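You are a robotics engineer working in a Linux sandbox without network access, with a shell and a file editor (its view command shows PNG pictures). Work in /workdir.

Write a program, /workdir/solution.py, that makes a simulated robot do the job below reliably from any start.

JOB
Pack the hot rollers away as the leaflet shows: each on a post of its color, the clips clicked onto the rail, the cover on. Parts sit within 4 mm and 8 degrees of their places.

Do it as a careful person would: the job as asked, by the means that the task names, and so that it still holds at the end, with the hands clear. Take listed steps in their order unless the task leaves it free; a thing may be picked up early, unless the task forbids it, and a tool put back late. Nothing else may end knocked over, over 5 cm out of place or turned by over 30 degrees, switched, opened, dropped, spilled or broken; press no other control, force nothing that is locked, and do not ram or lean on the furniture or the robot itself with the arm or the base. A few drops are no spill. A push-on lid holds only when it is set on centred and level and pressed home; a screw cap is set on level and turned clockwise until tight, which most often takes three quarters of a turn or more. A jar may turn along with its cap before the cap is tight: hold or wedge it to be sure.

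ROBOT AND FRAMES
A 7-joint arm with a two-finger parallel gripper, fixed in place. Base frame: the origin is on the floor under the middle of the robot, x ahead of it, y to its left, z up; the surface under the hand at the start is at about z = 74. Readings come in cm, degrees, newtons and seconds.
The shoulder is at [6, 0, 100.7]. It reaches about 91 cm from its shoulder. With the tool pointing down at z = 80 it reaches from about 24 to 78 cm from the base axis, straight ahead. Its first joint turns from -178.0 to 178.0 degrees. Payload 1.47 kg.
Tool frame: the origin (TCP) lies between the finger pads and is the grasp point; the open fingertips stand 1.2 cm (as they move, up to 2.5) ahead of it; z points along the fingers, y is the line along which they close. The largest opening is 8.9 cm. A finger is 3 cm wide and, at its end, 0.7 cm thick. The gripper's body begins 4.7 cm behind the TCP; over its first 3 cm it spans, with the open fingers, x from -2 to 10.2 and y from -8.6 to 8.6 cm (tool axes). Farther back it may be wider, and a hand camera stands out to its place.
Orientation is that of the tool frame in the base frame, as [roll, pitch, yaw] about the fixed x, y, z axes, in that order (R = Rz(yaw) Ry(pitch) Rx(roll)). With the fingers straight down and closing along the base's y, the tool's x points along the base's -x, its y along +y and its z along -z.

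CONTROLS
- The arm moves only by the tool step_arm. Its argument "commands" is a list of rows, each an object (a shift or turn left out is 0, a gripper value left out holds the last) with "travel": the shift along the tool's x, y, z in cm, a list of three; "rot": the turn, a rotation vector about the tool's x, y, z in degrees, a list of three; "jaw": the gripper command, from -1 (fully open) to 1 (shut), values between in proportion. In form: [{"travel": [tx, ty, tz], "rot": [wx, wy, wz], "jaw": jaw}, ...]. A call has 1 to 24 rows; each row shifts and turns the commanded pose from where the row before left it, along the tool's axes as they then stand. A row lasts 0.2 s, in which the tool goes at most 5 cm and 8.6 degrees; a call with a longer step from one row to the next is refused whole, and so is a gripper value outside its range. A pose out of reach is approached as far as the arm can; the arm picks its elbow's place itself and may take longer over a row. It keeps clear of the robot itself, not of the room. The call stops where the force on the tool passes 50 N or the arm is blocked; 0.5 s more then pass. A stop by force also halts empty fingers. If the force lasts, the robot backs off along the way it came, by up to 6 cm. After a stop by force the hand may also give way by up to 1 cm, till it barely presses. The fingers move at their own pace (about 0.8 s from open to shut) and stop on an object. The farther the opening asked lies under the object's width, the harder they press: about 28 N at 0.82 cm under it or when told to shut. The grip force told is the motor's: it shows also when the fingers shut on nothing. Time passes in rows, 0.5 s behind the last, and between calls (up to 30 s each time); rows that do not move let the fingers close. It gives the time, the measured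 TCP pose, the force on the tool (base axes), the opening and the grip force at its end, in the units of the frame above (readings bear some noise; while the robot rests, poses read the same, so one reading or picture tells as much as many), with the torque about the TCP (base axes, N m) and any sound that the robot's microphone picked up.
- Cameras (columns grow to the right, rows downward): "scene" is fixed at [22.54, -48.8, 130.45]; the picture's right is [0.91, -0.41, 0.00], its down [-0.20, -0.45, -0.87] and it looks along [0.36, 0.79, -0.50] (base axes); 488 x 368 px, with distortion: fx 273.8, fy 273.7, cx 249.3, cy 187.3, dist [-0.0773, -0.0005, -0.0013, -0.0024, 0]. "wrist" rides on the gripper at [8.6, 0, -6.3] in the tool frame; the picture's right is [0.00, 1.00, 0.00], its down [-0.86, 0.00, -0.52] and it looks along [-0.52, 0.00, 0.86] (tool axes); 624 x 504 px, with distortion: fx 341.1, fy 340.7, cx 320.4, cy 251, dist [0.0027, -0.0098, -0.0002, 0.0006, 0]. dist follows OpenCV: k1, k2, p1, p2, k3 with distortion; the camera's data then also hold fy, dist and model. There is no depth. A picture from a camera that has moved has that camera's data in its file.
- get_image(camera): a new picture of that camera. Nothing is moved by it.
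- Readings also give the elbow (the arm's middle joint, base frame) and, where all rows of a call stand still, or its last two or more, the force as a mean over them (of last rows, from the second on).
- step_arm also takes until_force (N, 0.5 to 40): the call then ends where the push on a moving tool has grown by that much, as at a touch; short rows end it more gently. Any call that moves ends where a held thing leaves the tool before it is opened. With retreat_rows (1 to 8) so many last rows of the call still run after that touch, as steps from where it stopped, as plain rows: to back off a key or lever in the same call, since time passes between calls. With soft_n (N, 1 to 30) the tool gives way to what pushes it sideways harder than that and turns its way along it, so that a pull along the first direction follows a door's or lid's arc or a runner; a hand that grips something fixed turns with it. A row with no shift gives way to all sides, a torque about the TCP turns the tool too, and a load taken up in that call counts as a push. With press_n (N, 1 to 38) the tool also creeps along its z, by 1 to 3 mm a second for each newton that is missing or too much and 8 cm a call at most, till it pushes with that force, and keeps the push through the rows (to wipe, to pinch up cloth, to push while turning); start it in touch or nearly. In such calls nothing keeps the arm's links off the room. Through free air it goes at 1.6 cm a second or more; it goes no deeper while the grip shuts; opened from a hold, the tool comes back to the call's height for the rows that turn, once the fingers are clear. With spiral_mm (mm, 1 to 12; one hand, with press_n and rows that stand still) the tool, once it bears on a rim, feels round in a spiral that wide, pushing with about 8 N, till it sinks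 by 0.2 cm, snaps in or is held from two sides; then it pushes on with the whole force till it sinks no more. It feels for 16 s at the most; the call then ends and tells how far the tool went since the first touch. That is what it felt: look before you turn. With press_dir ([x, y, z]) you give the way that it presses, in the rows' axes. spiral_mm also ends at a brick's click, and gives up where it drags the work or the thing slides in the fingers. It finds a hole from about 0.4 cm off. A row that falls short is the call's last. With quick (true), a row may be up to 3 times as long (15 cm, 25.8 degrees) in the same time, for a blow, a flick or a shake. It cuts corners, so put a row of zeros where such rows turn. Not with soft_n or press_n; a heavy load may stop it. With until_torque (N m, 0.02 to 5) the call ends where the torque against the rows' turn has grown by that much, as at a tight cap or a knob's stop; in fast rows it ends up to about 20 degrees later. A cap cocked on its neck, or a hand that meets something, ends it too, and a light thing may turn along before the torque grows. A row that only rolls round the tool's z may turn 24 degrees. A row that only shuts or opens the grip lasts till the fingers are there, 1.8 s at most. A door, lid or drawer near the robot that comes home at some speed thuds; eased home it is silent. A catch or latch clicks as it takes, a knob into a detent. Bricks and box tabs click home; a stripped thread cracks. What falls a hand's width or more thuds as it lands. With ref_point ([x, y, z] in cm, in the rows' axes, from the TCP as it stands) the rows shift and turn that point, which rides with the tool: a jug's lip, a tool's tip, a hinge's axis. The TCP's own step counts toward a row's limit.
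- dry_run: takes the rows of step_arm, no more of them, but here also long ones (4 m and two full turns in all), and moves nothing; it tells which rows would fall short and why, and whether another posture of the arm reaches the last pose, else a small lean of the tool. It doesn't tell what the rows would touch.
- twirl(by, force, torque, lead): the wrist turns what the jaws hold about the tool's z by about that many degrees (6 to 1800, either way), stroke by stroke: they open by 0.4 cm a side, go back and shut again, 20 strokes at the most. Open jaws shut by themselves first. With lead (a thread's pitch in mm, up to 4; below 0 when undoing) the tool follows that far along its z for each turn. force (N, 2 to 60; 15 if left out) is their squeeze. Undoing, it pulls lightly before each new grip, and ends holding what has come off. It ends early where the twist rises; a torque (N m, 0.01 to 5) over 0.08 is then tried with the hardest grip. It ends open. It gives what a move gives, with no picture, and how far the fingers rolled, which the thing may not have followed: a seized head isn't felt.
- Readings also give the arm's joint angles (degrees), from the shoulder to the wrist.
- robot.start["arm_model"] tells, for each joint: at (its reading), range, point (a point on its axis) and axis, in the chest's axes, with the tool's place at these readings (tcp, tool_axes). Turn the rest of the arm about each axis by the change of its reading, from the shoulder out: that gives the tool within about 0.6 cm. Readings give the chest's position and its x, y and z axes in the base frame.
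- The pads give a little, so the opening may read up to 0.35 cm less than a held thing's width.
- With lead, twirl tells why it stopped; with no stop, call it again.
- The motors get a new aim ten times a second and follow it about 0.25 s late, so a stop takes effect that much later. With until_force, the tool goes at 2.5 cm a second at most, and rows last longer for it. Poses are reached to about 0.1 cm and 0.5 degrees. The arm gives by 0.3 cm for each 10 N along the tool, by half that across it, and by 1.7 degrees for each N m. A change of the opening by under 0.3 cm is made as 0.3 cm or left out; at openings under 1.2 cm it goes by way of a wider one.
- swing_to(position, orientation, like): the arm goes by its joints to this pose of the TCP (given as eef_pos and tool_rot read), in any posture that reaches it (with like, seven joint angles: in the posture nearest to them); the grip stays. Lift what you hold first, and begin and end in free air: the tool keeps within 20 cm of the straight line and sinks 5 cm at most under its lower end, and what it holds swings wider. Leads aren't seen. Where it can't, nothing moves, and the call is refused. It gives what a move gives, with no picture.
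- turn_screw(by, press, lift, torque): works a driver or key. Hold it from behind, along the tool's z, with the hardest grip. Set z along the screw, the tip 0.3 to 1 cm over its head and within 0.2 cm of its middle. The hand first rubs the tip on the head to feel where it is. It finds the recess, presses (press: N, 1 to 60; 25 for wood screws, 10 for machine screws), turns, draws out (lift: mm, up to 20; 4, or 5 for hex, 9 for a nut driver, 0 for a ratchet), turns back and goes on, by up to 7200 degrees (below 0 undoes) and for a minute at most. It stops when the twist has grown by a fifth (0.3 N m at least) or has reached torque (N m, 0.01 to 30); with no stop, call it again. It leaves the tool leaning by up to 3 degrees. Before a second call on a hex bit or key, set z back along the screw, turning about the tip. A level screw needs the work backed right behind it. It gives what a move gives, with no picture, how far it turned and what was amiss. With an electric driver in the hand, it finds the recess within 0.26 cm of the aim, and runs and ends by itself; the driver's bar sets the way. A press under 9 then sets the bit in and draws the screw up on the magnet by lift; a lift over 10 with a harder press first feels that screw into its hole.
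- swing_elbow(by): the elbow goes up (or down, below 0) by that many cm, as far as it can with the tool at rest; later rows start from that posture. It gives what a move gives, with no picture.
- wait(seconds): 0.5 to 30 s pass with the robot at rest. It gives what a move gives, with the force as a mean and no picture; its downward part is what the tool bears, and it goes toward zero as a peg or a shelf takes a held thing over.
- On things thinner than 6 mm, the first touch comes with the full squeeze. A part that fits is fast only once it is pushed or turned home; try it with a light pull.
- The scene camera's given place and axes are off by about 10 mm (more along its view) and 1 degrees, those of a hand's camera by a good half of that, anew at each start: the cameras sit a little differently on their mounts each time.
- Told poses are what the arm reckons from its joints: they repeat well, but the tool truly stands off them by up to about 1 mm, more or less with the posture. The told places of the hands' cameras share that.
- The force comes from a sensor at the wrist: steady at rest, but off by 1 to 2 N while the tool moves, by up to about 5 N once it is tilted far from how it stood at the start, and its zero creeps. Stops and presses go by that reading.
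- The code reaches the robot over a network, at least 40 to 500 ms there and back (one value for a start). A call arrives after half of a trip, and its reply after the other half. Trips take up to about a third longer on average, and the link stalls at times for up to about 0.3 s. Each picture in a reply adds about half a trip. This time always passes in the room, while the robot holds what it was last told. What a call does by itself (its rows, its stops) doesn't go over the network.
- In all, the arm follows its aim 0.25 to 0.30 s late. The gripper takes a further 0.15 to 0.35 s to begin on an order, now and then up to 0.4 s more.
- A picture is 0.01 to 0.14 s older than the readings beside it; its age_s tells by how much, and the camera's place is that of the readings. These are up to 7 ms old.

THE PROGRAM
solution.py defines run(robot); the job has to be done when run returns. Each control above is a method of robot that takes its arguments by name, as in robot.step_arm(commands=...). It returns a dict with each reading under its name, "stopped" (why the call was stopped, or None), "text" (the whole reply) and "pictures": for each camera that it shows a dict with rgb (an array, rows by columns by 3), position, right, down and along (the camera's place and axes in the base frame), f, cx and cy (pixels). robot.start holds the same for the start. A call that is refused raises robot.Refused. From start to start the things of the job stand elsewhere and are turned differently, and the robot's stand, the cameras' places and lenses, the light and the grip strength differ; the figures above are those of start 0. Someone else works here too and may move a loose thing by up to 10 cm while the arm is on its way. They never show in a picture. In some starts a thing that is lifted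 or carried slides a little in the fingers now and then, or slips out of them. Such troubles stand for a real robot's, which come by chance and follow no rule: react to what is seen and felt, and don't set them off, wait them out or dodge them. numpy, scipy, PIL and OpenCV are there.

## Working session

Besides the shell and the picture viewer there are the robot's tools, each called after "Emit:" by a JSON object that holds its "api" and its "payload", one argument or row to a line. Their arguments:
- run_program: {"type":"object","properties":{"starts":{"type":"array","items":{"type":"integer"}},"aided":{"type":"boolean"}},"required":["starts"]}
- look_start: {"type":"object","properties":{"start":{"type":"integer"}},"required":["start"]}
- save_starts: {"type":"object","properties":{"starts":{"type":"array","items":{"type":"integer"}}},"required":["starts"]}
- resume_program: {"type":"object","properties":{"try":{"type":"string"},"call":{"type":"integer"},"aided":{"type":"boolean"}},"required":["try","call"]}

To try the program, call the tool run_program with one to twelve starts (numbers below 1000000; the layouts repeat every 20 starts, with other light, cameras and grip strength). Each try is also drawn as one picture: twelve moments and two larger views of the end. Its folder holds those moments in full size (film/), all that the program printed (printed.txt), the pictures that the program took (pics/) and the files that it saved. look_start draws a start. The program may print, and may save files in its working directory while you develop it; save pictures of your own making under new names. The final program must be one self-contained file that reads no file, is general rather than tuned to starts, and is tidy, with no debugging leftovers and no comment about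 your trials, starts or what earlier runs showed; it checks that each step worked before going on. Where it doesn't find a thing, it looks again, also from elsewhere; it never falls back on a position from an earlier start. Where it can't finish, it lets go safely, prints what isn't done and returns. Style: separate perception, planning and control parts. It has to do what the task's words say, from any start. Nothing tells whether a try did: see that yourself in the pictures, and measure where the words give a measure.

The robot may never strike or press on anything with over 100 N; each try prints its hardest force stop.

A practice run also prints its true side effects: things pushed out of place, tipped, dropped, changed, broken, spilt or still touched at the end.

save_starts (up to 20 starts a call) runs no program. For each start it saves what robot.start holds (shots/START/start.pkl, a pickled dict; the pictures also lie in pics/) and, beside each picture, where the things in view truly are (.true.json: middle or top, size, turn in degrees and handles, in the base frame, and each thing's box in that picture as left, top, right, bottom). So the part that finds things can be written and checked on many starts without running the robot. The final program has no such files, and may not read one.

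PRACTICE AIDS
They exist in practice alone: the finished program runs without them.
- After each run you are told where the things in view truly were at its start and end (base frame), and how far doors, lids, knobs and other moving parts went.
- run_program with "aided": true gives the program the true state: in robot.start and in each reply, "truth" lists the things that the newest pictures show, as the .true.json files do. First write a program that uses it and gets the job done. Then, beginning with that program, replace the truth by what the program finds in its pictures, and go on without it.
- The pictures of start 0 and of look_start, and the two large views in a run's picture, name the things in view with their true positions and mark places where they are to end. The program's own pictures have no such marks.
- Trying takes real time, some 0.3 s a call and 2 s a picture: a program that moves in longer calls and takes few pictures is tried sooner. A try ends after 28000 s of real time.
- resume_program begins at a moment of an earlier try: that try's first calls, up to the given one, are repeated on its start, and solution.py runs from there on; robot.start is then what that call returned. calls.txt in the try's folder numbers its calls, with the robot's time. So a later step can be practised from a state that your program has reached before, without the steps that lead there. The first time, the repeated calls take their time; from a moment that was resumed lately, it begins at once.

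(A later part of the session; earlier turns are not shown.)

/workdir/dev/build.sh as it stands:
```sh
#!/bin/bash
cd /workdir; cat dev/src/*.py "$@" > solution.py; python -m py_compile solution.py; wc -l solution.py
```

```bash
cd /workdir; cat dev/src/60_job.py
```

```text
# ======================================================================================
# The job
# ======================================================================================

class Unfinished(Exception):
    """The job cannot be finished."""


TIME_BUDGET = 3600  # seconds after which no new attempt is begun
SURVEY_TARGETS = [(30, -9), (31, 10), (3, -15), (-33, 0)]
TABLE_LOW, TABLE_HIGH = np.array([-58.0, -24.0]), np.array([62.0, 30.0])


class Job:
    def __init__(self, robot):
        self.start = robot.start
        self.arm = Arm(robot)
        self.planner = Planner(Kinematics(robot.start), None)
        self.told_camera = self.arm.pose.inverse() @ Picture(robot.start["pictures"]["wrist"]).told
        self.mount = Pose()
        self.scene = None
        self.load = None

    def run(self):
        self.persist(self.survey)
        for _ in range(4):
            for kind in LEAFLET_ORDER[:-1]:
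                self.pack(kind)
            if self.persist(self.check_packed):
                return self.pack(COVER)
        raise Unfinished("parts do not stay in their places")

    def persist(self, step):
        for _ in range(2):
            try:
                return step()
            except Mishap as mishap:
                print(f"{mishap}; looking again")
                self.let_go()
        return step()

    def survey(self):
        pictures = self.find_heater()
        overview = self.overview()
        self.mount, heater = refine_mount(pictures + overview, self.mount, self.scene.heater)
        self.scene.bench = self.scene.heater = heater
        self.take_stock(overview)

    def missing(self):
        counts = [(kind, len(self.scene.free_seats(kind)) if self.scene else len(kind.seats))
                  for kind in LEAFLET_ORDER]
        return ", ".join(f"{count} x {kind.name}" for kind, count in counts if count)

    # ---- moving and looking ----

    def travel(self, stop, insist=False):
        """Goes to a stop by a free way. False if there is none."""
        route = self.planner.route(self.arm.stop, stop, self.arm.opening, self.load)
        if route and self.follow(route, insist):
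            return True
        self.planner.shunned.append(stop)
        return False

    def follow(self, route, insist):
        """Swings along a route. To `insist` is to go row by row where a swing is refused."""
        for waypoint in route:
            for hop in self.planner.hops(self.arm.stop, waypoint):
                try:
                    arrived = self.arm.swing(hop)
                except NoWay:
                    way = self.planner.kinematics.poses(np.linspace(self.arm.joints, hop.joints, 5)[1:-1])
                    if not (insist and all(map(self.arm.slide, [*way, hop.pose]))):
                        self.check_hold()
                        return False
                    arrived = True
                self.check_hold()
                if not arrived:
                    raise Mishap("a swing was cut short")
        return True

    def check_hold(self):
        """Notices a part that has slipped out; it is first looked for under the hand."""
        if self.load and self.arm.opening < self.load.grip.width - 0.9:
            kind, pose, self.load = self.load.kind, self.arm.pose @ self.load.hold, None
            self.scene.loose.append(Thing(kind, settled(kind, pose, self.scene.bench.p[2]), setbacks=-3))
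            raise Mishap("it has slipped out")

    def look(self, past_load=False):
        hand = [(Hand.at(self.arm.opening).front, self.arm.pose)]
        if past_load and self.load:
            hand.append((self.load.kind.mark, self.arm.pose @ self.load.hold))
        veiled = bool(self.load and self.load.kind is COVER or self.scene and not self.scene.free_seats(COVER))
        return Picture(self.arm.shoot("wrist"), self.mount, hand, veiled)

    def look_around(self, target, distance, count, facings=None):
        """Pictures of a point from different sides."""
        if not self.load:
            self.arm.open_to(8.9)
        pictures = []
        for facing in facings or [None] * count:
            stops = itertools.chain.from_iterable(
                self.planner.views(target, distance + more, self.told_camera @ self.mount, pictures,
                                   self.arm.joints, self.arm.opening, self.load, facing)
                for more in (0, 6, 14, 24))
            if any(map(self.travel, itertools.islice(stops, 6))):
                pictures.append(self.look(past_load=True))
        if not pictures:
            raise Mishap("no place to look from")
        return pictures

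    # ---- finding things ----

    def find_heater(self):
        """Finds the heater, and with its help the true place of the hand's camera."""
        shoulder = self.planner.kinematics.shoulder
        score, guess = max((spot_heater(Picture(shot)) for shot in self.start["pictures"].values()),
                           key=lambda found: found[0])
        aim = (guess if score > 0.7 else self.arm.pose).p - shoulder
        bearing = np.degrees(np.arctan2(aim[1], aim[0]))
        self.arm.rise(max(0.0, BOARD_HEIGHT + 34 - self.arm.pose.p[2]))
        for side in (0, 25, -25, 50, -50, 5, 75, -75, 100, -100):
            self.follow([self.planner.lookout(np.clip(bearing + side, -100, 100), self.arm.joints)], insist=True)
            picture = self.look()
            score, guess = spot_heater(picture)
            if score < 0.7:
                continue
            guess = fit_heater(Scene(guess), [picture], reaches=(6, 4, 3, 2)).pose
            self.scene = self.planner.scene = Scene(guess)
            facing = np.degrees(np.arctan2(guess.R[1, 0], guess.R[0, 0]))
            pictures = self.look_around(guess((0, 1, DECK)), 27, 5, [facing + a for a in (0, 70, 140, 210, 290)])
            if found := calibrate(pictures):
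                self.mount, heater = found
                self.scene = self.planner.scene = Scene(heater)
                return pictures
            self.travel(self.planner.lookout(bearing, self.arm.joints), insist=True)
        raise Unfinished("the heater was not found")

    def update_heater(self, pictures):
        """Corrects the heater's pose; searches for it anew if it is not where it was."""
        fit = fit_heater(self.scene, pictures)
        if not heater_found(fit):
            fit = refind_heater(self.scene, pictures)
        if heater_found(fit):
            self.scene.heater = Pose(axes_from(Z, fit.pose.R[:, 0]), (*fit.pose.p[:2], self.scene.bench.p[2]))
        return heater_found(fit)

    def view_heater(self):
        for distance in (25, 36, 30):
            pictures = self.look_around(self.scene.heater((0, -1.5, DECK + 2)), distance, 3)
            if self.update_heater(pictures):
                return pictures
        raise Mishap("the heater is not to be seen")

    def overview(self, distance=32, wide=False):
        """Pictures of the whole bench."""
        pictures = self.view_heater()
        for x, y in SURVEY_TARGETS + [(50, 0), (-20, -14)] * wide:
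            pictures += self.look_around(self.scene.bench((x, y, 2)), distance, 2 + wide)
        return pictures

    def take_stock(self, pictures):
        """Lists the loose things anew."""
        self.scene.loose = []
        scan(self.scene, pictures, TABLE_LOW, TABLE_HIGH)
        self.scene.surveyed = any(thing.kind is COVER for thing in self.scene.loose)

    def scan_heater(self, pictures):
        """Brings the loose things on and beside the heater up to date."""
        middle = self.scene.bench.local(self.scene.heater.p)[:2]
        scan(self.scene, pictures, middle - 16, middle + 16)

    def inspect(self, thing):
        """Measures a thing and its neighbours from close by. None if it is not there."""
        scene, kind = self.scene, thing.kind
        pictures = self.look_around(thing.pose.p, 22, 3)
        fit = locate(kind, thing.pose, pictures, scene.screens(without=thing))
        if convincing(kind, fit):
            thing.pose = scene.on_floor(kind, fit.pose)
        else:
            scene.loose.remove(thing)
        place = scene.bench.local(thing.pose.p)[:2]
        scan(scene, pictures, np.maximum(place - 13, TABLE_LOW), np.minimum(place + 13, TABLE_HIGH))
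        return pictures if thing in scene.loose else None

    def check_packed(self, entries=None):
        """Looks at packed parts from several sides; those that are not seated count as loose again."""
        doubtful, pictures = list(entries or self.scene.packed), []
        for _ in range(2):
            pictures = self.view_heater()
            doubtful = [entry for entry in doubtful if not is_seated(self.scene, *entry, pictures)]
            if not doubtful:
                return True
        for entry in doubtful:
            del self.scene.packed[entry]
        self.scan_heater(pictures)
        return False

    # ---- handling ----

    def pack(self, kind):
        """Fills all seats of a kind."""
        searches = 0
        for _ in range(5 * len(kind.seats) + 10):
            if not self.scene.free_seats(kind):
                return
            if self.arm.clock > TIME_BUDGET:
                raise Unfinished("it takes too long")
            self.planner.shunned = []
            try:
                things = [thing for thing in self.scene.loose if thing.kind is kind]
                if things:
                    self.advance(min(things, key=self.hardship))
                elif searches < 3:
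                    self.take_stock(self.overview(distance=(32, 27, 38)[searches], wide=searches > 0))
                    searches = searches + 1 if all(thing.kind is not kind for thing in self.scene.loose) else 0
                else:
                    raise Unfinished(f"no further {kind.name} was found")
            except Mishap as mishap:
                print(f"{kind.name}: {mishap}; looking again")
                self.let_go()
        if self.scene.free_seats(kind):
            raise Unfinished(f"too many attempts at a {kind.name}")

    def hardship(self, thing):
        """Things that stand upright, in the clear and near the hand are taken first."""
        room = distance_to(self.scene.solids(without=thing)[1:], thing.pose.p[None], 8)[0]
        return (2 * thing.setbacks + 3 * max(0, thing.moves - 2) + 3 * (thing.pose.R[2, 2] < 0.9) - room / 4
                + np.linalg.norm(thing.pose.p - self.arm.pose.p) / 50)

    def advance(self, thing):
        """Brings a thing to its seat, or at least to where it can be taken better."""
        if thing.moves > 2:
            self.scan_heater(self.view_heater())
        pictures = thing in self.scene.loose and self.inspect(thing)
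        if not pictures:
            return
        thing.setbacks = max(thing.setbacks, 0) + 1
        if plan := self.planner.transfer(thing, self.arm.joints):
            self.pick(thing, plan[0], pictures)
            return self.put(plan[1])
        rivals = [other for other in self.scene.loose if other.kind is thing.kind]
        if min(other.setbacks for other in rivals) > 0:
            self.make_room(thing)

    def make_room(self, thing):
        """Moves the nearest neighbour that can be taken to a free spot."""
        gaps = [(np.linalg.norm(other.pose.p - thing.pose.p), other) for other in self.scene.loose
                if other is not thing]
        for gap, other in sorted(gaps, key=lambda entry: entry[0]):
            if gap < 16 and (pictures := self.inspect(other)) \
                    and (plan := self.planner.transfer(other, self.arm.joints, (STAND, LAY))):
                self.pick(other, plan[0], pictures)
                return self.put(plan[1])
        raise Mishap("the hand cannot get at it")

    def pick(self, thing, pick, pictures):
        arm, kind = self.arm, thing.kind
        thing.misses.append(pick.hover.pose)
        if not self.travel(pick.hover, insist=True):
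            raise Mishap("there is no free way to it")
        arm.open_to(pick.opening)
        picture, screens = self.look(), self.scene.screens(without=thing)
        last_look = fit_part(kind, thing.pose, [picture], screens)
        shift = np.linalg.norm(np.cross(last_look.pose.p - thing.pose.p, unit(thing.pose.p - picture.camera.p)))
        if last_look.count >= 25 and (last_look.score < 0.35 or shift > 0.35):
            thing.misses.pop()
            raise Mishap("it is no longer where it was")
        fit = fit_part(kind, thing.pose, [*pictures, picture], screens, reaches=(3, 2))
        thing.pose = self.scene.on_floor(kind, fit.pose)
        grasp = thing.pose @ pick.offset
        if not arm.slide(grasp, step=0.5, force=6) and arm.pose.gap_to(grasp)[0] > 0.35:
            raise Mishap("the fingers met something on the way down")
        off = Pose(turn(Y, grasp.rotation_to(arm.pose)[1]), grasp.local(arm.pose.p) * [1, 0, 1])
        arm.close()
        least = pick.grip.width if pick.grip.square else np.ptp(kind.mark.corners[:, 0])
        if not least - 0.45 < arm.opening < pick.grip.width + 0.45:
            width = arm.opening
            arm.open_to(pick.opening)
            raise Mishap(f"the fingers closed to {width:.1f} cm")
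        self.scene.loose.remove(thing)
        self.load = Load(kind, replace(pick.grip, width=arm.opening), (pick.grip.pose @ off).inverse(), thing.moves)
        arm.slide(over(grasp, LIFT), step=1.5)
        self.check_hold()

    def put(self, aim):
        """Brings the load to the aim, or to the next best if that cannot be done."""
        for aim in range(aim, LAY + 1):
            shifts = [np.zeros(3)] * 2 + self.load.kind.retries if aim == SEAT else [np.zeros(3)]
            for shift in shifts:
                place = self.line_up(aim)
                if place is None:
                    break
                if aim != SEAT:
                    return self.set_down(place)
                if self.insert(place, shift):
                    return
        raise Mishap("there is no place to put it")

    def line_up(self, aim):
        """Hovers over the best place, having seen how the load sits and where the heater is."""
        arm, load = self.arm, self.load
        reached = None
        for _ in range(6):
            place = self.planner.place(load, aim, arm.joints)
            if place is None:
                return None
            reached = place if self.travel(place.hover, insist=True) else None
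            if not reached:
                continue
            planned = place.pose @ load.hold.inverse()
            fit = fit_held(load.kind, load.hold, arm.pose, picture := self.look())
            if fit.score > 0.35:
                load.hold = fit.pose
            if aim == SEAT:
                before = self.scene.heater
                picture.hand.append((load.kind.mark, arm.pose @ load.hold))
                if not self.update_heater([picture]):
                    self.view_heater()
                    reached = place if self.travel(place.hover, insist=True) else None
                place.pose = self.scene.heater @ before.inverse() @ place.pose
            distance, degrees = planned.gap_to(place.pose @ load.hold.inverse())
            if reached and distance < 0.35 and degrees < 4:
                return place
            if distance > 1.5 or degrees > 12:
                reached = None
        return reached

    def insert(self, place, shift):
        """Lowers the load into a seat and lets go there. False if it does not go in."""
        arm, kind = self.arm, self.load.kind
        target = (place.pose @ self.load.hold.inverse()).shifted(self.scene.heater.R @ shift)
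        hover = target.shifted(kind.hover * Z)
        arm.slide(target.shifted((kind.hover - 1) * Z))
        arm.sounds = ""
        height = arm.lower(target, force=6, beyond=0.8)
        if kind is COVER and 0.12 < height < kind.caught:
            arm.jiggle(target.shifted((height - 0.2) * Z), radius=0.35)
            height = arm.lower(target, force=6, beyond=0.8)
        self.check_hold()
        if height > kind.caught or kind.clicks and not self.click_home(target):
            arm.slide(hover, step=1.0)
            self.check_hold()
            return False
        self.release()
        arm.slide(hover, step=1.0)
        self.scene.packed[kind, place.seat] = self.scene.heater.inverse() @ place.pose
        if kind is COVER or not is_seated(self.scene, kind, place.seat, [self.look()]):
            self.check_packed([(kind, place.seat)])
        return True

    def click_home(self, target):
        """Presses harder and harder till the load is heard to snap in."""
        for force in (12, 24, 36):
            if not self.arm.heard_snap():
                self.arm.lower(target, force, beyond=1.7)
        return self.arm.heard_snap()

    def set_down(self, place):
        arm, kind, moves = self.arm, self.load.kind, self.load.moves + 1
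        target = place.pose @ self.load.hold.inverse()
        arm.lower(target, force=4, beyond=0.6)
        self.check_hold()
        self.release()
        arm.slide(over(target, LIFT), step=1.0)
        self.scene.loose.append(Thing(kind, settled(kind, place.pose, self.scene.bench.p[2]), moves=moves))

    def release(self):
        self.load = None
        self.arm.open_to(self.arm.opening + RELEASE_PLAY)

    def let_go(self):
        """After a mishap: puts down what is held and takes the hand up out of the way."""
        try:
            if self.load:
                self.put(STAND)
        except Mishap:
            if self.load:
                self.arm.slide(self.arm.pose.shifted(-40 * Z), step=0.3, force=4)
                self.release()
        top = self.scene.bench.p[2] + 13 if self.scene else BOARD_HEIGHT + 30
        if self.arm.pose.p[2] < top:
            self.arm.rise(min(top - self.arm.pose.p[2], LIFT + 2))


def run(robot):
    job = Job(robot)
    try:
        job.run()
        print("The rollers and clips are packed and the cover is on.")
    except (Unfinished, Mishap) as reason:
        job.let_go()
        print(f"Stopped: {reason}. Not packed: {job.missing()}.")
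```

```bash
cd /workdir; cat dev/src/30_perception.py
```

```text
# ======================================================================================
# Perception
# ======================================================================================

class Picture:
    """A white-balanced picture with its camera, and the hand if that is in front of it.

    It is `veiled` if it is taken through the clear cover, which weakens all colours.
    """

    def __init__(self, shot, mount=Pose(), hand=(), veiled=False):
        u, _, v = np.linalg.svd(np.column_stack([shot["right"], shot["down"], shot["along"]]))
        self.told = Pose(u @ v, shot["position"])
        self.camera = self.told @ mount
        self.hand, self.veiled = list(hand), veiled
        self.focal = np.array([shot["f"], shot.get("fy", shot["f"])])
        self.middle = np.array([shot["cx"], shot["cy"]])
        self.lens = shot.get("dist", [0.0] * 5)
        rgb = np.asarray(shot["rgb"], np.float32)
        self.size = np.array(rgb.shape[1::-1])
        pixels = rgb[::4, ::4].reshape(-1, 3)
        pixels = pixels[pixels.max(1) < 252]
        palest = pixels[pixels.min(1) >= np.percentile(pixels.min(1), 75)]
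        self.rgb = rgb / np.median(palest, axis=0)
        self._shades, self._shares = {}, {}

    def project(self, points, camera=None):
        """Pixel positions of points; those beside or behind the camera fall far outside."""
        x, y, z = np.moveaxis((camera or self.camera).local(points), -1, 0)
        ahead = z > 0.6 * np.hypot(x, y)
        x, y = (np.where(ahead, c / np.where(ahead, z, 1), 1.5) for c in (x, y))
        k1, k2, p1, p2, k3 = self.lens
        r = x * x + y * y
        gain = 1 + r * (k1 + r * (k2 + r * k3))
        return self.middle + self.focal * np.stack(
            [x * gain + 2 * p1 * x * y + p2 * (r + 2 * x * x),
             y * gain + p1 * (r + 2 * y * y) + 2 * p2 * x * y], -1)

    def frames(self, pixels, border=2):
        return ((pixels > border) & (pixels < self.size - 1 - border)).all(-1)

    def shows(self, points, screens=()):
        """Whether each point is in the frame with nothing in front of it."""
        shown = self.frames(self.project(points))
        shown[shown] = ~hidden_by([*self.hand, *screens], self.camera.p, points[shown])
        return shown

    def shade(self, hue):
        """An image, linear in the colours, that rises toward the hue (or toward the dark)."""
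        if hue not in self._shades:
            weights = [-1 / 3] * 3 if hue is None else [hue[0], -hue[0] - hue[1], hue[1]]
            self._shades[hue] = cv2.GaussianBlur(self.rgb @ np.float32(weights), (0, 0), 0.7)
        return self._shades[hue]

    def share(self, hue):
        """How surely each pixel has the hue (or is dark and grey), from 0 to 1."""
        if hue not in self._shares:
            red, green, blue = cv2.split(cv2.GaussianBlur(self.rgb, (0, 0), 1.0))
            light = np.maximum(np.maximum(red, green), blue)
            a, b = (red - green) / (light + 0.1), (blue - green) / (light + 0.1)
            if hue is None:
                around = cv2.morphologyEx(cv2.blur(light, (9, 9)), cv2.MORPH_CLOSE, np.ones((75, 75)))
                share = np.minimum((0.8 - light / (around + 0.02)) / 0.22, (0.27 - np.hypot(a, b)) / 0.08)
            else:
                share = (a * hue[0] + b * hue[1] - 1.5 * np.abs(a * hue[1] - b * hue[0]) - 0.05) / 0.1
            self._shares[hue] = np.clip(share, 0, 1)
        return self._shares[hue]

    def edge_scale(self, hue, pixels):
        """The step in shade, over two pixels, that counts as a clear edge at these places."""
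        if hue is None:
            return 0.015 - 0.16 * sample(self.shade(None), pixels)
        return np.full(pixels.shape[:-1], 0.018 if self.veiled else 0.06)


def sample(image, pixels):
    return ndimage.map_coordinates(image, [pixels[..., 1], pixels[..., 0]], order=1, mode="nearest")


def match_edges(picture, hue, solid, pose, screens, reach):
    """Looks across each visible edge of the solid, up to `reach` pixels, for its trace.

    Gives the edge points, the pixels per cm by which a shift of each moves it across its edge,
    the pixels by which it should move, and how clear the trace is (0 to 1).
    """
    camera = picture.camera
    index, outline, across = solid.edges_seen(pose.local(camera.p), inner=hue is None)
    points = pose(solid.edge_point[index])
    shown = picture.shows(points + 0.15 * unit(camera.p - points), screens)
    points, outline, across = points[shown], outline[shown, None], across[shown] @ pose.R.T
    pixels = picture.project(points)
    slopes = np.stack([picture.project(points + 0.01 * axis) - pixels for axis in (X, Y, Z)], -1) / 0.01
    along = unit((slopes @ (solid.edge_tangent[index[shown]] @ pose.R.T)[:, :, None])[:, :, 0])
    normal = along[:, ::-1] * [1, -1]
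    pull = (normal[:, :, None] * slopes).sum(1)
    outward = np.sign((pull * across).sum(1, keepdims=True))
    normal, pull = normal * outward, pull * outward

    offsets = np.arange(-reach - 1, reach + 1.1, 0.5)
    line = pixels[:, None] + offsets[:, None] * normal[:, None]
    shade = picture.shade(hue)
    profile = sample(shade, line)
    step, line, offsets = profile[:, :-4] - profile[:, 4:], line[:, 2:-2], offsets[2:-2]
    if hue is None:
        step = np.where(outline, np.maximum(step, -0.4 * step), np.abs(step))
    step = step - 0.5 * np.abs(sample(shade, line + along[:, None]) - sample(shade, line - along[:, None]))
    clear = step / picture.edge_scale(hue, line)
    best = (np.minimum(clear, 1 + 0.2 * clear) * np.exp(-0.4 * (offsets / reach) ** 2)).argmax(1)[:, None]
    peak = np.take_along_axis(step, best, 1)
    weight = np.clip(step - 0.6 * peak, 0, None) * (np.abs(offsets - offsets[best]) < 1.6) + 1e-12
    strength = np.clip(np.take_along_axis(clear, best, 1)[:, 0], 0, 1)
    return points, pull, weight @ offsets / weight.sum(1), strength


@dataclass
class Fit:
    pose: Pose
    score: float  # share of the visible edges that have a trace where they should
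    count: int    # visible edge samples


def match_marks(picture, marks, pose, screens, reach):
    """`match_edges` for several marks, given as (hue, solid) pairs."""
    found = [match_edges(picture, hue, solid, pose, screens, reach) for hue, solid in marks]
    return [np.concatenate(column) for column in zip(*found)]


def fit_edges(marks, pose, pictures, screens, spread, axes=np.eye(3), pivot=(0, 0, 0), reaches=(5, 3, 2, 2),
              riders=()):
    """Moves a pose till the edges of its marks lie on their traces.

    `spread` is how far the given pose may be off, along the axes and about them at the pivot.
    `riders` are screens that move with the pose, and are given in its frame.
    As the camera's place is a little uncertain too, each of several pictures may shift by a hair.
    Light and blur swell or shrink a coloured outline, so its size is given some freedom.
    """
    hair = 0.02 if len(pictures) > 1 else 1e-4
    swell = 1e-4 if marks[0][0] is None else 1.5
    stiffness = np.diag((1.5 / np.array([*spread[:3], *np.radians(spread[3:]),
                                         *[hair] * 2 * len(pictures), swell])) ** 2)
    moved = np.zeros(len(stiffness))

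    def equations(reach):
        rows = []
        for i, picture in enumerate(pictures):
            own, across = slice(6 + 2 * i, 8 + 2 * i), picture.camera.R[:, :2]
            points, pull, offset, strength = match_marks(
                picture, marks, pose.shifted(across @ moved[own]),
                [*screens, *((solid, pose @ offset) for solid, offset in riders)], reach)
            J = np.zeros((len(points), len(moved)))
            J[:, -1] = 1
            J[:, :3], J[:, own] = pull @ axes, pull @ across
            J[:, 3:6] = np.cross(points - pose(pivot), pull) @ axes
            rows.append((J, offset - moved[-1], strength))
        return (np.concatenate(column) for column in zip(*rows))

    for reach in reaches:
        J, offset, strength = equations(reach)
        step = np.zeros(len(moved))
        for scale in (reach, 0.5 * reach, 0.3 * reach):
            weighted = J.T * strength / (1 + ((offset - J @ step) / scale) ** 2)
            step = np.linalg.solve(weighted @ J + stiffness, weighted @ offset - stiffness @ moved)
        moved += step
        R = cv2.Rodrigues(axes @ step[3:6])[0] @ pose.R
        pose = Pose(R, pose(pivot) + axes @ step[:3] - R @ pivot)
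    _, offset, strength = equations(2)
    return Fit(pose, (strength / (1 + (offset / 1.3) ** 4)).sum() / max(len(offset), 1), len(offset))


# ---- the heater and the camera's mount ----

DISC_MARKS = [(kind.hue, discs) for kind, discs in DISCS]


def spot_heater(picture, height=DECK):
    """The heater's rough pose from its pattern of colours at a height, with a score up to 1."""
    cell, pad = 0.4, 32
    xs, ys = np.arange(-45, 95, cell), np.arange(-85, 95, cell)
    pixels = picture.project(grid(xs, ys, [BOARD_HEIGHT + height])).reshape(len(xs), len(ys), 2)
    framed = picture.frames(pixels)

    def plan(image, blur):
        return np.pad(cv2.GaussianBlur(sample(image, pixels) * framed, (0, 0), blur), pad)

    plans = {kind: np.minimum(plan(picture.share(kind.hue), 2.0) / 0.5, 1) for kind in ROLLERS}
    coloured = plan(np.max([picture.share(kind.hue) for kind in ROLLERS], axis=0), 1.5)
    blanks = [(3, 4.9), (4.6, 2), (0, -3.6), (-5.3, -3.6), (5, -3.6), (-10.3, 1.6), (10.6, 2.2), (3, 8)]
    probes = [(plans[kind], place) for kind in ROLLERS for place in POSTS[kind.name]]
    probes += [(-0.5 * coloured, place) for place in blanks]
    best = (-np.inf, None)
    for yaw in range(0, 360, 5):
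        total = 0
        for image, place in probes:
            i, j = pad + np.round(turn(Z, yaw)[:2, :2] @ place / cell).astype(int)
            total = total + image[i:i + len(xs), j:j + len(ys)]
        i, j = np.unravel_index(total.argmax(), total.shape)
        if total[i, j] / 7 > best[0]:
            best = (total[i, j] / 7, Pose(turn(Z, yaw), (xs[i], ys[j], BOARD_HEIGHT)))
    return best


def fit_heater(scene, pictures, start=None, reaches=(6, 3, 2)):
    """The heater's place on the board, from the edges of its discs."""
    riders = [(HEATER, Pose()), *((kind.mark, pose) for (kind, _), pose in scene.packed.items())]
    spread = (0.5, 0.5, 0.1 if len(pictures) > 1 else 0.03, 0.01, 0.01, 2)
    return fit_edges(DISC_MARKS, start or scene.heater, pictures, [], spread, reaches=reaches, riders=riders)


def heater_found(fit):
    return fit.count >= 40 and fit.score > 0.55


def refind_heater(scene, pictures):
    """The best fit of a heater that has been moved, bare or with rollers on it."""
    spotted = [spot_heater(picture, height) for picture in pictures for height in (DECK, DECK + 3.1, DECK + 6.2)]
    guesses = [guess for score, guess in sorted(spotted, key=lambda found: -found[0])[:4]]
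    fits = [fit_heater(scene, pictures[:1], Pose(guess.R, (*guess.p[:2], scene.bench.p[2])).shifted(shift),
                       reaches=(12, 8, 5)) for guess in guesses for shift in [0 * Z, *ring(0.9, 4)]]
    fits = [fit_heater(scene, pictures, fit.pose) for fit in sorted(fits, key=lambda fit: -fit.score)[:4]]
    return max(fits, key=lambda fit: (heater_found(fit), fit.score))


def calibrate(pictures):
    """The hand camera's true place on its mount, and the heater's pose, from several views."""
    views = []
    for picture in pictures:
        fit = Fit(spot_heater(picture)[1], 0, 0)
        for reaches in ((14, 10, 8), (8, 6, 4), (4, 3, 2)):
            fit = fit_edges(DISC_MARKS, fit.pose, [picture], [], (1, 1, 1, 2, 2, 4), reaches=reaches,
                            riders=[(HEATER, Pose())])
        if fit.score > 0.7 and fit.count > 100:
            views.append((picture, fit.pose))
    if len(views) < 4:
        return None
    first = views[0][1]

    def unpack(x):
        return (Pose(cv2.Rodrigues(np.radians(x[3:6]))[0], x[:3]),
                Pose(turn(Z, x[9]) @ axes_from(Z, first.R[:, 0]), first.p + x[6:9]))

    def misfit(x):
        mount, heater = unpack(x)
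        return np.concatenate([0.1 * x[:6], *(
            (picture.project(heater(DISC_CENTRES), picture.told @ mount)
             - picture.project(pose(DISC_CENTRES))).ravel() for picture, pose in views)])

    solution = least_squares(misfit, np.zeros(10), loss="soft_l1", f_scale=0.5)
    return unpack(solution.x) if np.percentile(np.abs(solution.fun), 80) < 1.0 else None


def refine_mount(pictures, mount, heater):
    """A finer mount and heater pose, from all pictures that show some of the bare discs."""
    stiffness = np.diag([4.0] * 6 + [0, 0, 2500.0, 0])
    view_stiffness = np.diag(1 / np.array([0.04] * 3 + [0.06] * 3) ** 2)
    for reach in (4, 3, 2, 2):
        H = stiffness + 1e-3 * np.eye(10)
        g = -stiffness @ [*mount.p, *Pose().rotation_to(mount), 0, 0, heater.p[2] - BOARD_HEIGHT, 0]
        for picture in pictures:
            camera = picture.camera = picture.told @ mount
            points, pull, offset, strength = match_marks(picture, DISC_MARKS, heater, [(HEATER, heater)], reach)
            if len(points) < 40 or strength.mean() < 0.7:
                continue
            J = np.hstack([-pull @ camera.R, -np.radians(np.cross(points - camera.p, pull)) @ camera.R,
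                           pull, np.radians(np.cross(points - heater.p, pull))[:, 2:]])
            weighted = 4 * J.T * strength / (1 + (1.5 * offset / reach) ** 2)
            A, b = weighted @ J, weighted @ offset
            own_error = A[:, :6] @ np.linalg.inv(A[:6, :6] + view_stiffness)
            H, g = H + A - own_error @ A[:6], g + b - own_error @ b[:6]
        x = np.linalg.solve(H, g)
        mount = mount @ Pose(cv2.Rodrigues(np.radians(x[3:6]))[0], x[:3])
        heater = Pose(turn(Z, x[9]) @ heater.R, heater.p + x[6:9])
    for picture in pictures:
        picture.camera = picture.told @ mount
    return mount, heater


# ---- parts ----

SKETCH_VIEWS = np.vstack([dome(200), -dome(200)])
BINS = 16


def sketches_of(kind, count=56):
    """For each direction of view: points of the visible edges, their normals and outline flags."""
    if kind.sketches is None:
        rows = []
        for direction in SKETCH_VIEWS:
            index, outline, across = kind.mark.edges_seen(25 * direction, inner=kind.hue is None)
            pick = np.linspace(0, len(index) - 1, count).astype(int)
            rows.append((kind.mark.edge_point[index[pick]], across[pick], outline[pick]))
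        kind.sketches = tuple(map(np.array, zip(*rows)))
    return kind.sketches


def sketch_scores(kind, centre, shifts, picture):
    """How well each attitude of the kind, at each shift from the centre, fits the picture."""
    per_cm, half = 8.0, 48
    ray = centre - picture.camera.p
    plane = axes_from(ray, picture.camera.R[:, 0])
    ticks = (np.arange(2 * half) - half) / per_cm
    pixels = picture.project(centre + grid(ticks, ticks) @ plane[:, :2].T).reshape(2 * half, -1, 2)
    zoom = picture.focal[0] / np.linalg.norm(ray) / per_cm
    shade = sample(cv2.GaussianBlur(picture.shade(kind.hue), (0, 0), 0.3 * zoom), pixels)
    slope = -2 * np.array(np.gradient(shade)) / picture.edge_scale(kind.hue, pixels)
    maps = []
    for x, y, _ in ring(1, BINS):
        response = x * slope[0] + y * slope[1] - np.abs(x * slope[1] - y * slope[0])
        maps.append(cv2.blur(cv2.dilate(np.float32(np.clip(response / 1.3, 0, 1)), np.ones((2, 2))), (2, 2),
                             anchor=(0, 0)))
    maps = np.array(maps)
    reverse = np.roll(maps, BINS // 2, axis=0)
    maps = np.concatenate([0.7 * np.maximum(maps, reverse),
                           np.maximum(maps, 0.4 * reverse * (kind.hue is None))])

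    view = ((-unit(ray) @ kind.attitudes) @ SKETCH_VIEWS.T).argmax(1)
    points, normals, outline = (part[view] for part in sketches_of(kind))
    to_plane = kind.attitudes.transpose(0, 2, 1) @ plane
    points, normals = points @ to_plane, normals @ to_plane
    cells = half + per_cm * points[..., :2] / (1 + points[..., 2:] / np.linalg.norm(ray))
    layer = np.round(np.arctan2(normals[..., 1], normals[..., 0]) / (2 * np.pi) * BINS) % BINS + BINS * outline
    flat = ((layer * 2 * half + np.round(cells[..., 0])) * 2 * half + np.round(cells[..., 1])).astype(np.int32)
    moves, back = np.unique(np.round(per_cm * shifts @ plane[:, :2]) @ [2 * half, 1], return_inverse=True)
    scores = [np.take(maps, flat + int(move), mode="clip").mean(1) for move in moves]
    return np.array(scores)[back]


def good_views(kind, pose, pictures, screens, most=4):
    """The nearest pictures that show most of a part."""
    points = pose(kind.mark.filling(0.9)) + 0.2 * Z
    shown = [(picture.shows(points, screens).mean(), picture) for picture in pictures]
    ranked = sorted((np.linalg.norm(picture.camera.p - pose.p) / share, i)
                    for i, (share, picture) in enumerate(shown) if share > 0.55)
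    return [pictures[i] for _, i in ranked[:most]]


def fit_part(kind, pose, pictures, screens, reaches=(5, 3, 2, 2)):
    """A part's pose from a near guess. The cover stands level unless it has fallen onto the heater."""
    def attempt(start, lean):
        return fit_edges([(kind.hue, kind.mark)], start, pictures, screens, (1, 1, 1, lean, lean, 15),
                         reaches=reaches)

    if kind is not COVER:
        return attempt(pose, 15)
    fit = attempt(Pose(axes_from(Z, pose.R[:, 0]), pose.p), 0.5)
    if pose.p[2] < BOARD_HEIGHT + 9.6 or fit.score > 0.8:
        return fit
    axes = ring(1, 6) if angle(pose.R[:, 2], Z) < 4 else []
    starts = [pose, *(Pose(turn(axis, 20) @ pose.R, pose.p) for axis in axes)]
    leaning = max((attempt(start, 15) for start in starts), key=lambda fit: fit.score)
    return leaning if leaning.score > fit.score + 0.1 else fit


def squared(kind, pose):
    """Of the poses that a round part has at once, the one with its x axis steepest."""
    if kind not in ROLLERS:
        return pose
    axis = pose.R[:, 2] * (1 if pose.R[2, 2] >= 0 else -1)
    return Pose(axes_from(axis, X if axis[2] > 0.99 else Z), pose.p)


def locate(kind, rough, pictures, screens):
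    """Searches at and near a rough pose, over all attitudes, for a part of the kind."""
    pictures = good_views(kind, rough, pictures, screens)
    if len(pictures) < 2:
        return None
    ticks = np.linspace(-0.9, 0.9, 9)
    shifts = grid(ticks, ticks, ticks)
    shifts = shifts[np.linalg.norm(shifts, axis=1) < 1]
    scores = sum(sketch_scores(kind, rough.p, shifts, picture) for picture in pictures)
    fits, tried = [fit_part(kind, rough, pictures, screens, reaches=(4, 3, 2))], []
    for number in np.argsort(-scores.max(0))[:60]:
        pose = Pose(kind.attitudes[number], rough.p + shifts[scores[:, number].argmax()])
        if all(attitude_gap(kind, pose, other) > 25 for other in tried):
            tried.append(pose)
            fits.append(fit_part(kind, pose, pictures, screens, reaches=(4, 3, 2)))
        if len(tried) == (6 if kind is CLIP else 2):
            break
    fit = fit_part(kind, max(fits, key=lambda fit: fit.score).pose, pictures, screens, reaches=(3, 2, 2))
    fit.pose = squared(kind, fit.pose)
    return fit


def attitude_gap(kind, one, other):
    """The angle between two poses of a part, leaving out turns that do not change it."""
    if kind in ROLLERS:
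        between = angle(one.R[:, 2], other.R[:, 2])
        return min(between, 180 - between)
    return min(one.gap_to(other @ Pose(twin))[1] for twin in kind.twins)


def convincing(kind, fit):
    """Shadows and dark corners can pass for a bit of a clip, so the less is seen the better it must fit."""
    return fit is not None and fit.count >= 25 and fit.score > (0.46 + 45 / fit.count if kind is CLIP else 0.66)


def track(scene, thing, pictures):
    """Corrects the pose of a known thing. False if the pictures show that it has gone."""
    screens = scene.screens(without=thing)
    pictures = good_views(thing.kind, thing.pose, pictures, screens)
    if len(pictures) < 2:
        return True
    fit = fit_part(thing.kind, thing.pose, pictures, screens)
    if convincing(thing.kind, fit):
        thing.pose = scene.on_floor(thing.kind, squared(thing.kind, fit.pose))
    return convincing(thing.kind, fit)


class Volume:
    """A block of cells over the bench, and the colours that pictures show at each of them."""

    CELL = 0.5
    PAD = 9

    def __init__(self, scene, pictures, low, high):
        self.scene, self.pictures = scene, pictures
        ticks = [np.arange(a, b, self.CELL) for a, b in zip((*low, -0.65), (*high, 14))]
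        self.shape = tuple(map(len, ticks))
        self.points = scene.bench(grid(*ticks))
        self.votes = {kind.hue: np.zeros(len(self.points), np.float32) for kind in LEAFLET_ORDER}
        for picture in pictures:
            for cells in batches(np.arange(len(self.points)), 50000):
                pixels = picture.project(self.points[cells])
                framed = picture.frames(pixels)
                column, row = np.round(pixels[framed]).astype(int).T
                for hue, total in self.votes.items():
                    total[cells[framed]] += picture.share(hue)[row, column]

    def add_parts(self, kind):
        """Adds to the scene the parts of a kind that account for the cells of its colour."""
        scene = self.scene
        cells = np.flatnonzero(self.votes[kind.hue] > 1.2)
        cells = cells[distance_to([(FLOOR, scene.bench), *scene.screens()], self.points[cells], 0.5) > 0.15]
        points = self.points[cells]
        shares = np.array([sample(picture.share(kind.hue), picture.project(points)) for picture in self.pictures])
        telling = np.array([picture.shows(points, scene.screens()) for picture in self.pictures])
        known = [(other.mark, pose) for other, pose in scene.parts() if other.hue == kind.hue]
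        known += [(solid, scene.heater) for hue, solid in [(CLIP.hue, RAIL), *DISC_MARKS] if hue == kind.hue]
        floor, _, *others = scene.solids()
        if kind is COVER:
            allowed = points[:, 2] - scene.bench.p[2] > 7.2
        else:
            allowed = distance_to([floor, *others], points, 5) < kind.body.high[2] + 0.5
        for _ in range(len(kind.seats) + 8):
            for row, picture in zip(telling, self.pictures):
                row[row] = ~hidden_by(known, picture.camera.p, 3 * points[row] - 2 * picture.camera.p)
            filled = ((shares * telling).sum(0) / np.maximum(telling.sum(0) + 0.2, 2.3)) ** 2
            rough = self._fullest(kind, cells, filled, allowed & (filled > 0.2))
            if rough is None:
                return
            fit = locate(kind, rough, self.pictures, scene.screens())
            if convincing(kind, fit) and scene.has_room_for(kind, fit.pose):
                scene.loose.append(Thing(kind, scene.on_floor(kind, fit.pose)))
                known = [(kind.mark, fit.pose)]
            else:
                known = []
            allowed &= np.linalg.norm(points - (known[0][1] if known else rough).p, axis=1) > 1.8

    def _fullest(self, kind, cells, filled, allowed):
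        """The pose, about one of the allowed cells, in which a part would take in the most colour."""
        if not allowed.any():
            return None
        padded = np.array(self.shape) + 2 * self.PAD
        strides = np.array([padded[1] * padded[2], padded[2], 1])
        places = (np.transpose(np.unravel_index(cells, self.shape)) + self.PAD) @ strides
        volume = np.zeros(padded.prod(), np.float32)
        volume[places] = filled
        attitudes = np.array([np.eye(3), *kind.attitudes[::-(len(kind.attitudes) // 40 + 1)]])
        inside = kind.mark.filling(0.8) @ (self.scene.bench.R.T @ attitudes).transpose(0, 2, 1)
        fullness = np.array([volume[places[allowed, None] + offsets].mean(1)
                             for offsets in np.round(inside / self.CELL).astype(int) @ strides])
        if kind is CLIP:  # a dark patch that is much larger than a clip is something else
            around = np.round(np.array(ring(3, 12)) / self.CELL).astype(int) @ strides
            fullness -= 0.8 * np.median(volume[places[allowed, None] + around], axis=1)
        attitude, cell = np.unravel_index(fullness.argmax(), fullness.shape)
        if fullness.max() > (0.22 if kind is CLIP else 0.3):
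            return Pose(attitudes[attitude], self.points[cells[allowed][cell]])


def scan(scene, pictures, low, high):
    """Brings the loose things in a rectangle of the bench up to date with the pictures."""
    for thing in list(scene.loose):
        place = scene.bench.local(thing.pose.p)[:2]
        if (place > low).all() and (place < high).all() and not track(scene, thing, pictures):
            scene.loose.remove(thing)
    volume = Volume(scene, pictures, low, high)
    for kind in (COVER, *ROLLERS, CLIP):
        if scene.free_seats(kind):
            volume.add_parts(kind)


def fit_held(kind, hold, tool, picture):
    """Where a part sits in the hand: the pads leave it free only to slide and turn between them.

    One view of a plain outline cannot tell all of that apart, so a roller is taken to slide along
    its axis and the cover along its handle, and to sit as before unless it has clearly moved.
    """
    axes = tool.R @ axes_from(hold.R[:, 2] * [1, 0, 1] + 1e-6 * Z, np.cross(Y, hold.R[:, 2]) + 1e-6 * X)
    pivot = (0, 0, 2.9 if kind in ROLLERS else 0)
    spread = {CLIP: (0.3, 0.06, 0.3, 1, 8, 1), COVER: (0.05, 0.02, 0.006, 0.05, 0.05, 0.05)}.get(
        kind, (0.012, 0.06, 0.3, 1, 8, 1))

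    def attempt(start):
        fit = fit_edges([(kind.hue, kind.mark)], tool @ start, [picture], [], spread, axes, pivot,
                        (8, 5, 3, 2, 2))
        return replace(fit, pose=tool.inverse() @ fit.pose)

    fit = attempt(hold)
    if fit.score < 0.55:
        if kind is COVER:
            starts = [hold.shifted(hold.R @ (0, 0, drop)) for drop in np.arange(-1, 0.45, 0.1)]
        else:
            starts = [Pose(turn(Y, lean), (x, 0, z)) @ hold
                      for x, z, lean in grid((-0.4, 0, 0.4), (-0.4, 0, 0.5, 1.0), (-12, 0, 12))]
        best = max(map(attempt, starts), key=lambda fit: fit.score - 0.05 * hold.gap_to(fit.pose)[0])
        fit = best if best.score > fit.score + 0.12 else fit
    distance, degrees = hold.gap_to(fit.pose)
    return replace(fit, pose=hold) if kind in ROLLERS and distance < 0.17 and degrees < 2 else fit


def is_seated(scene, kind, seat, pictures):
    """Whether the pictures show a packed part in its seat, and a cover down inside its rim."""
    pose = scene.heater @ scene.packed[kind, seat]
    screens = [(solid, other) for solid, other in scene.screens() if np.linalg.norm(other.p - pose.p) > 0.01]
    fit = fit_edges([(kind.hue, kind.mark)], pose, pictures, screens, (0.15, 0.15, 0.15, 2, 2, 2))
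    if kind is COVER and fit_heater(scene, pictures).pose.local(fit.pose.p)[2] > kind.seats[seat].p[2] + 0.05:
        return False
    return (fit.count >= 25 and fit.score > 0.5 and np.linalg.norm(fit.pose.p - pose.p) < 0.33
            and attitude_gap(kind, fit.pose, pose) < 6.5)
```

```bash
cd /workdir; dev/build.sh; cp solution.py dev/final_v1.py; grep -n "truth\|open(\|print(" solution.py; awk 'length>120' solution.py | wc -l
```

```text
1893 solution.py
1539:                print(f"{mishap}; looking again")
1720:                print(f"{kind.name}: {mishap}; looking again")
1890:        print("The rollers and clips are packed and the cover is on.")
1893:        print(f"Stopped: {reason}. Not packed: {job.missing()}.")
0
```

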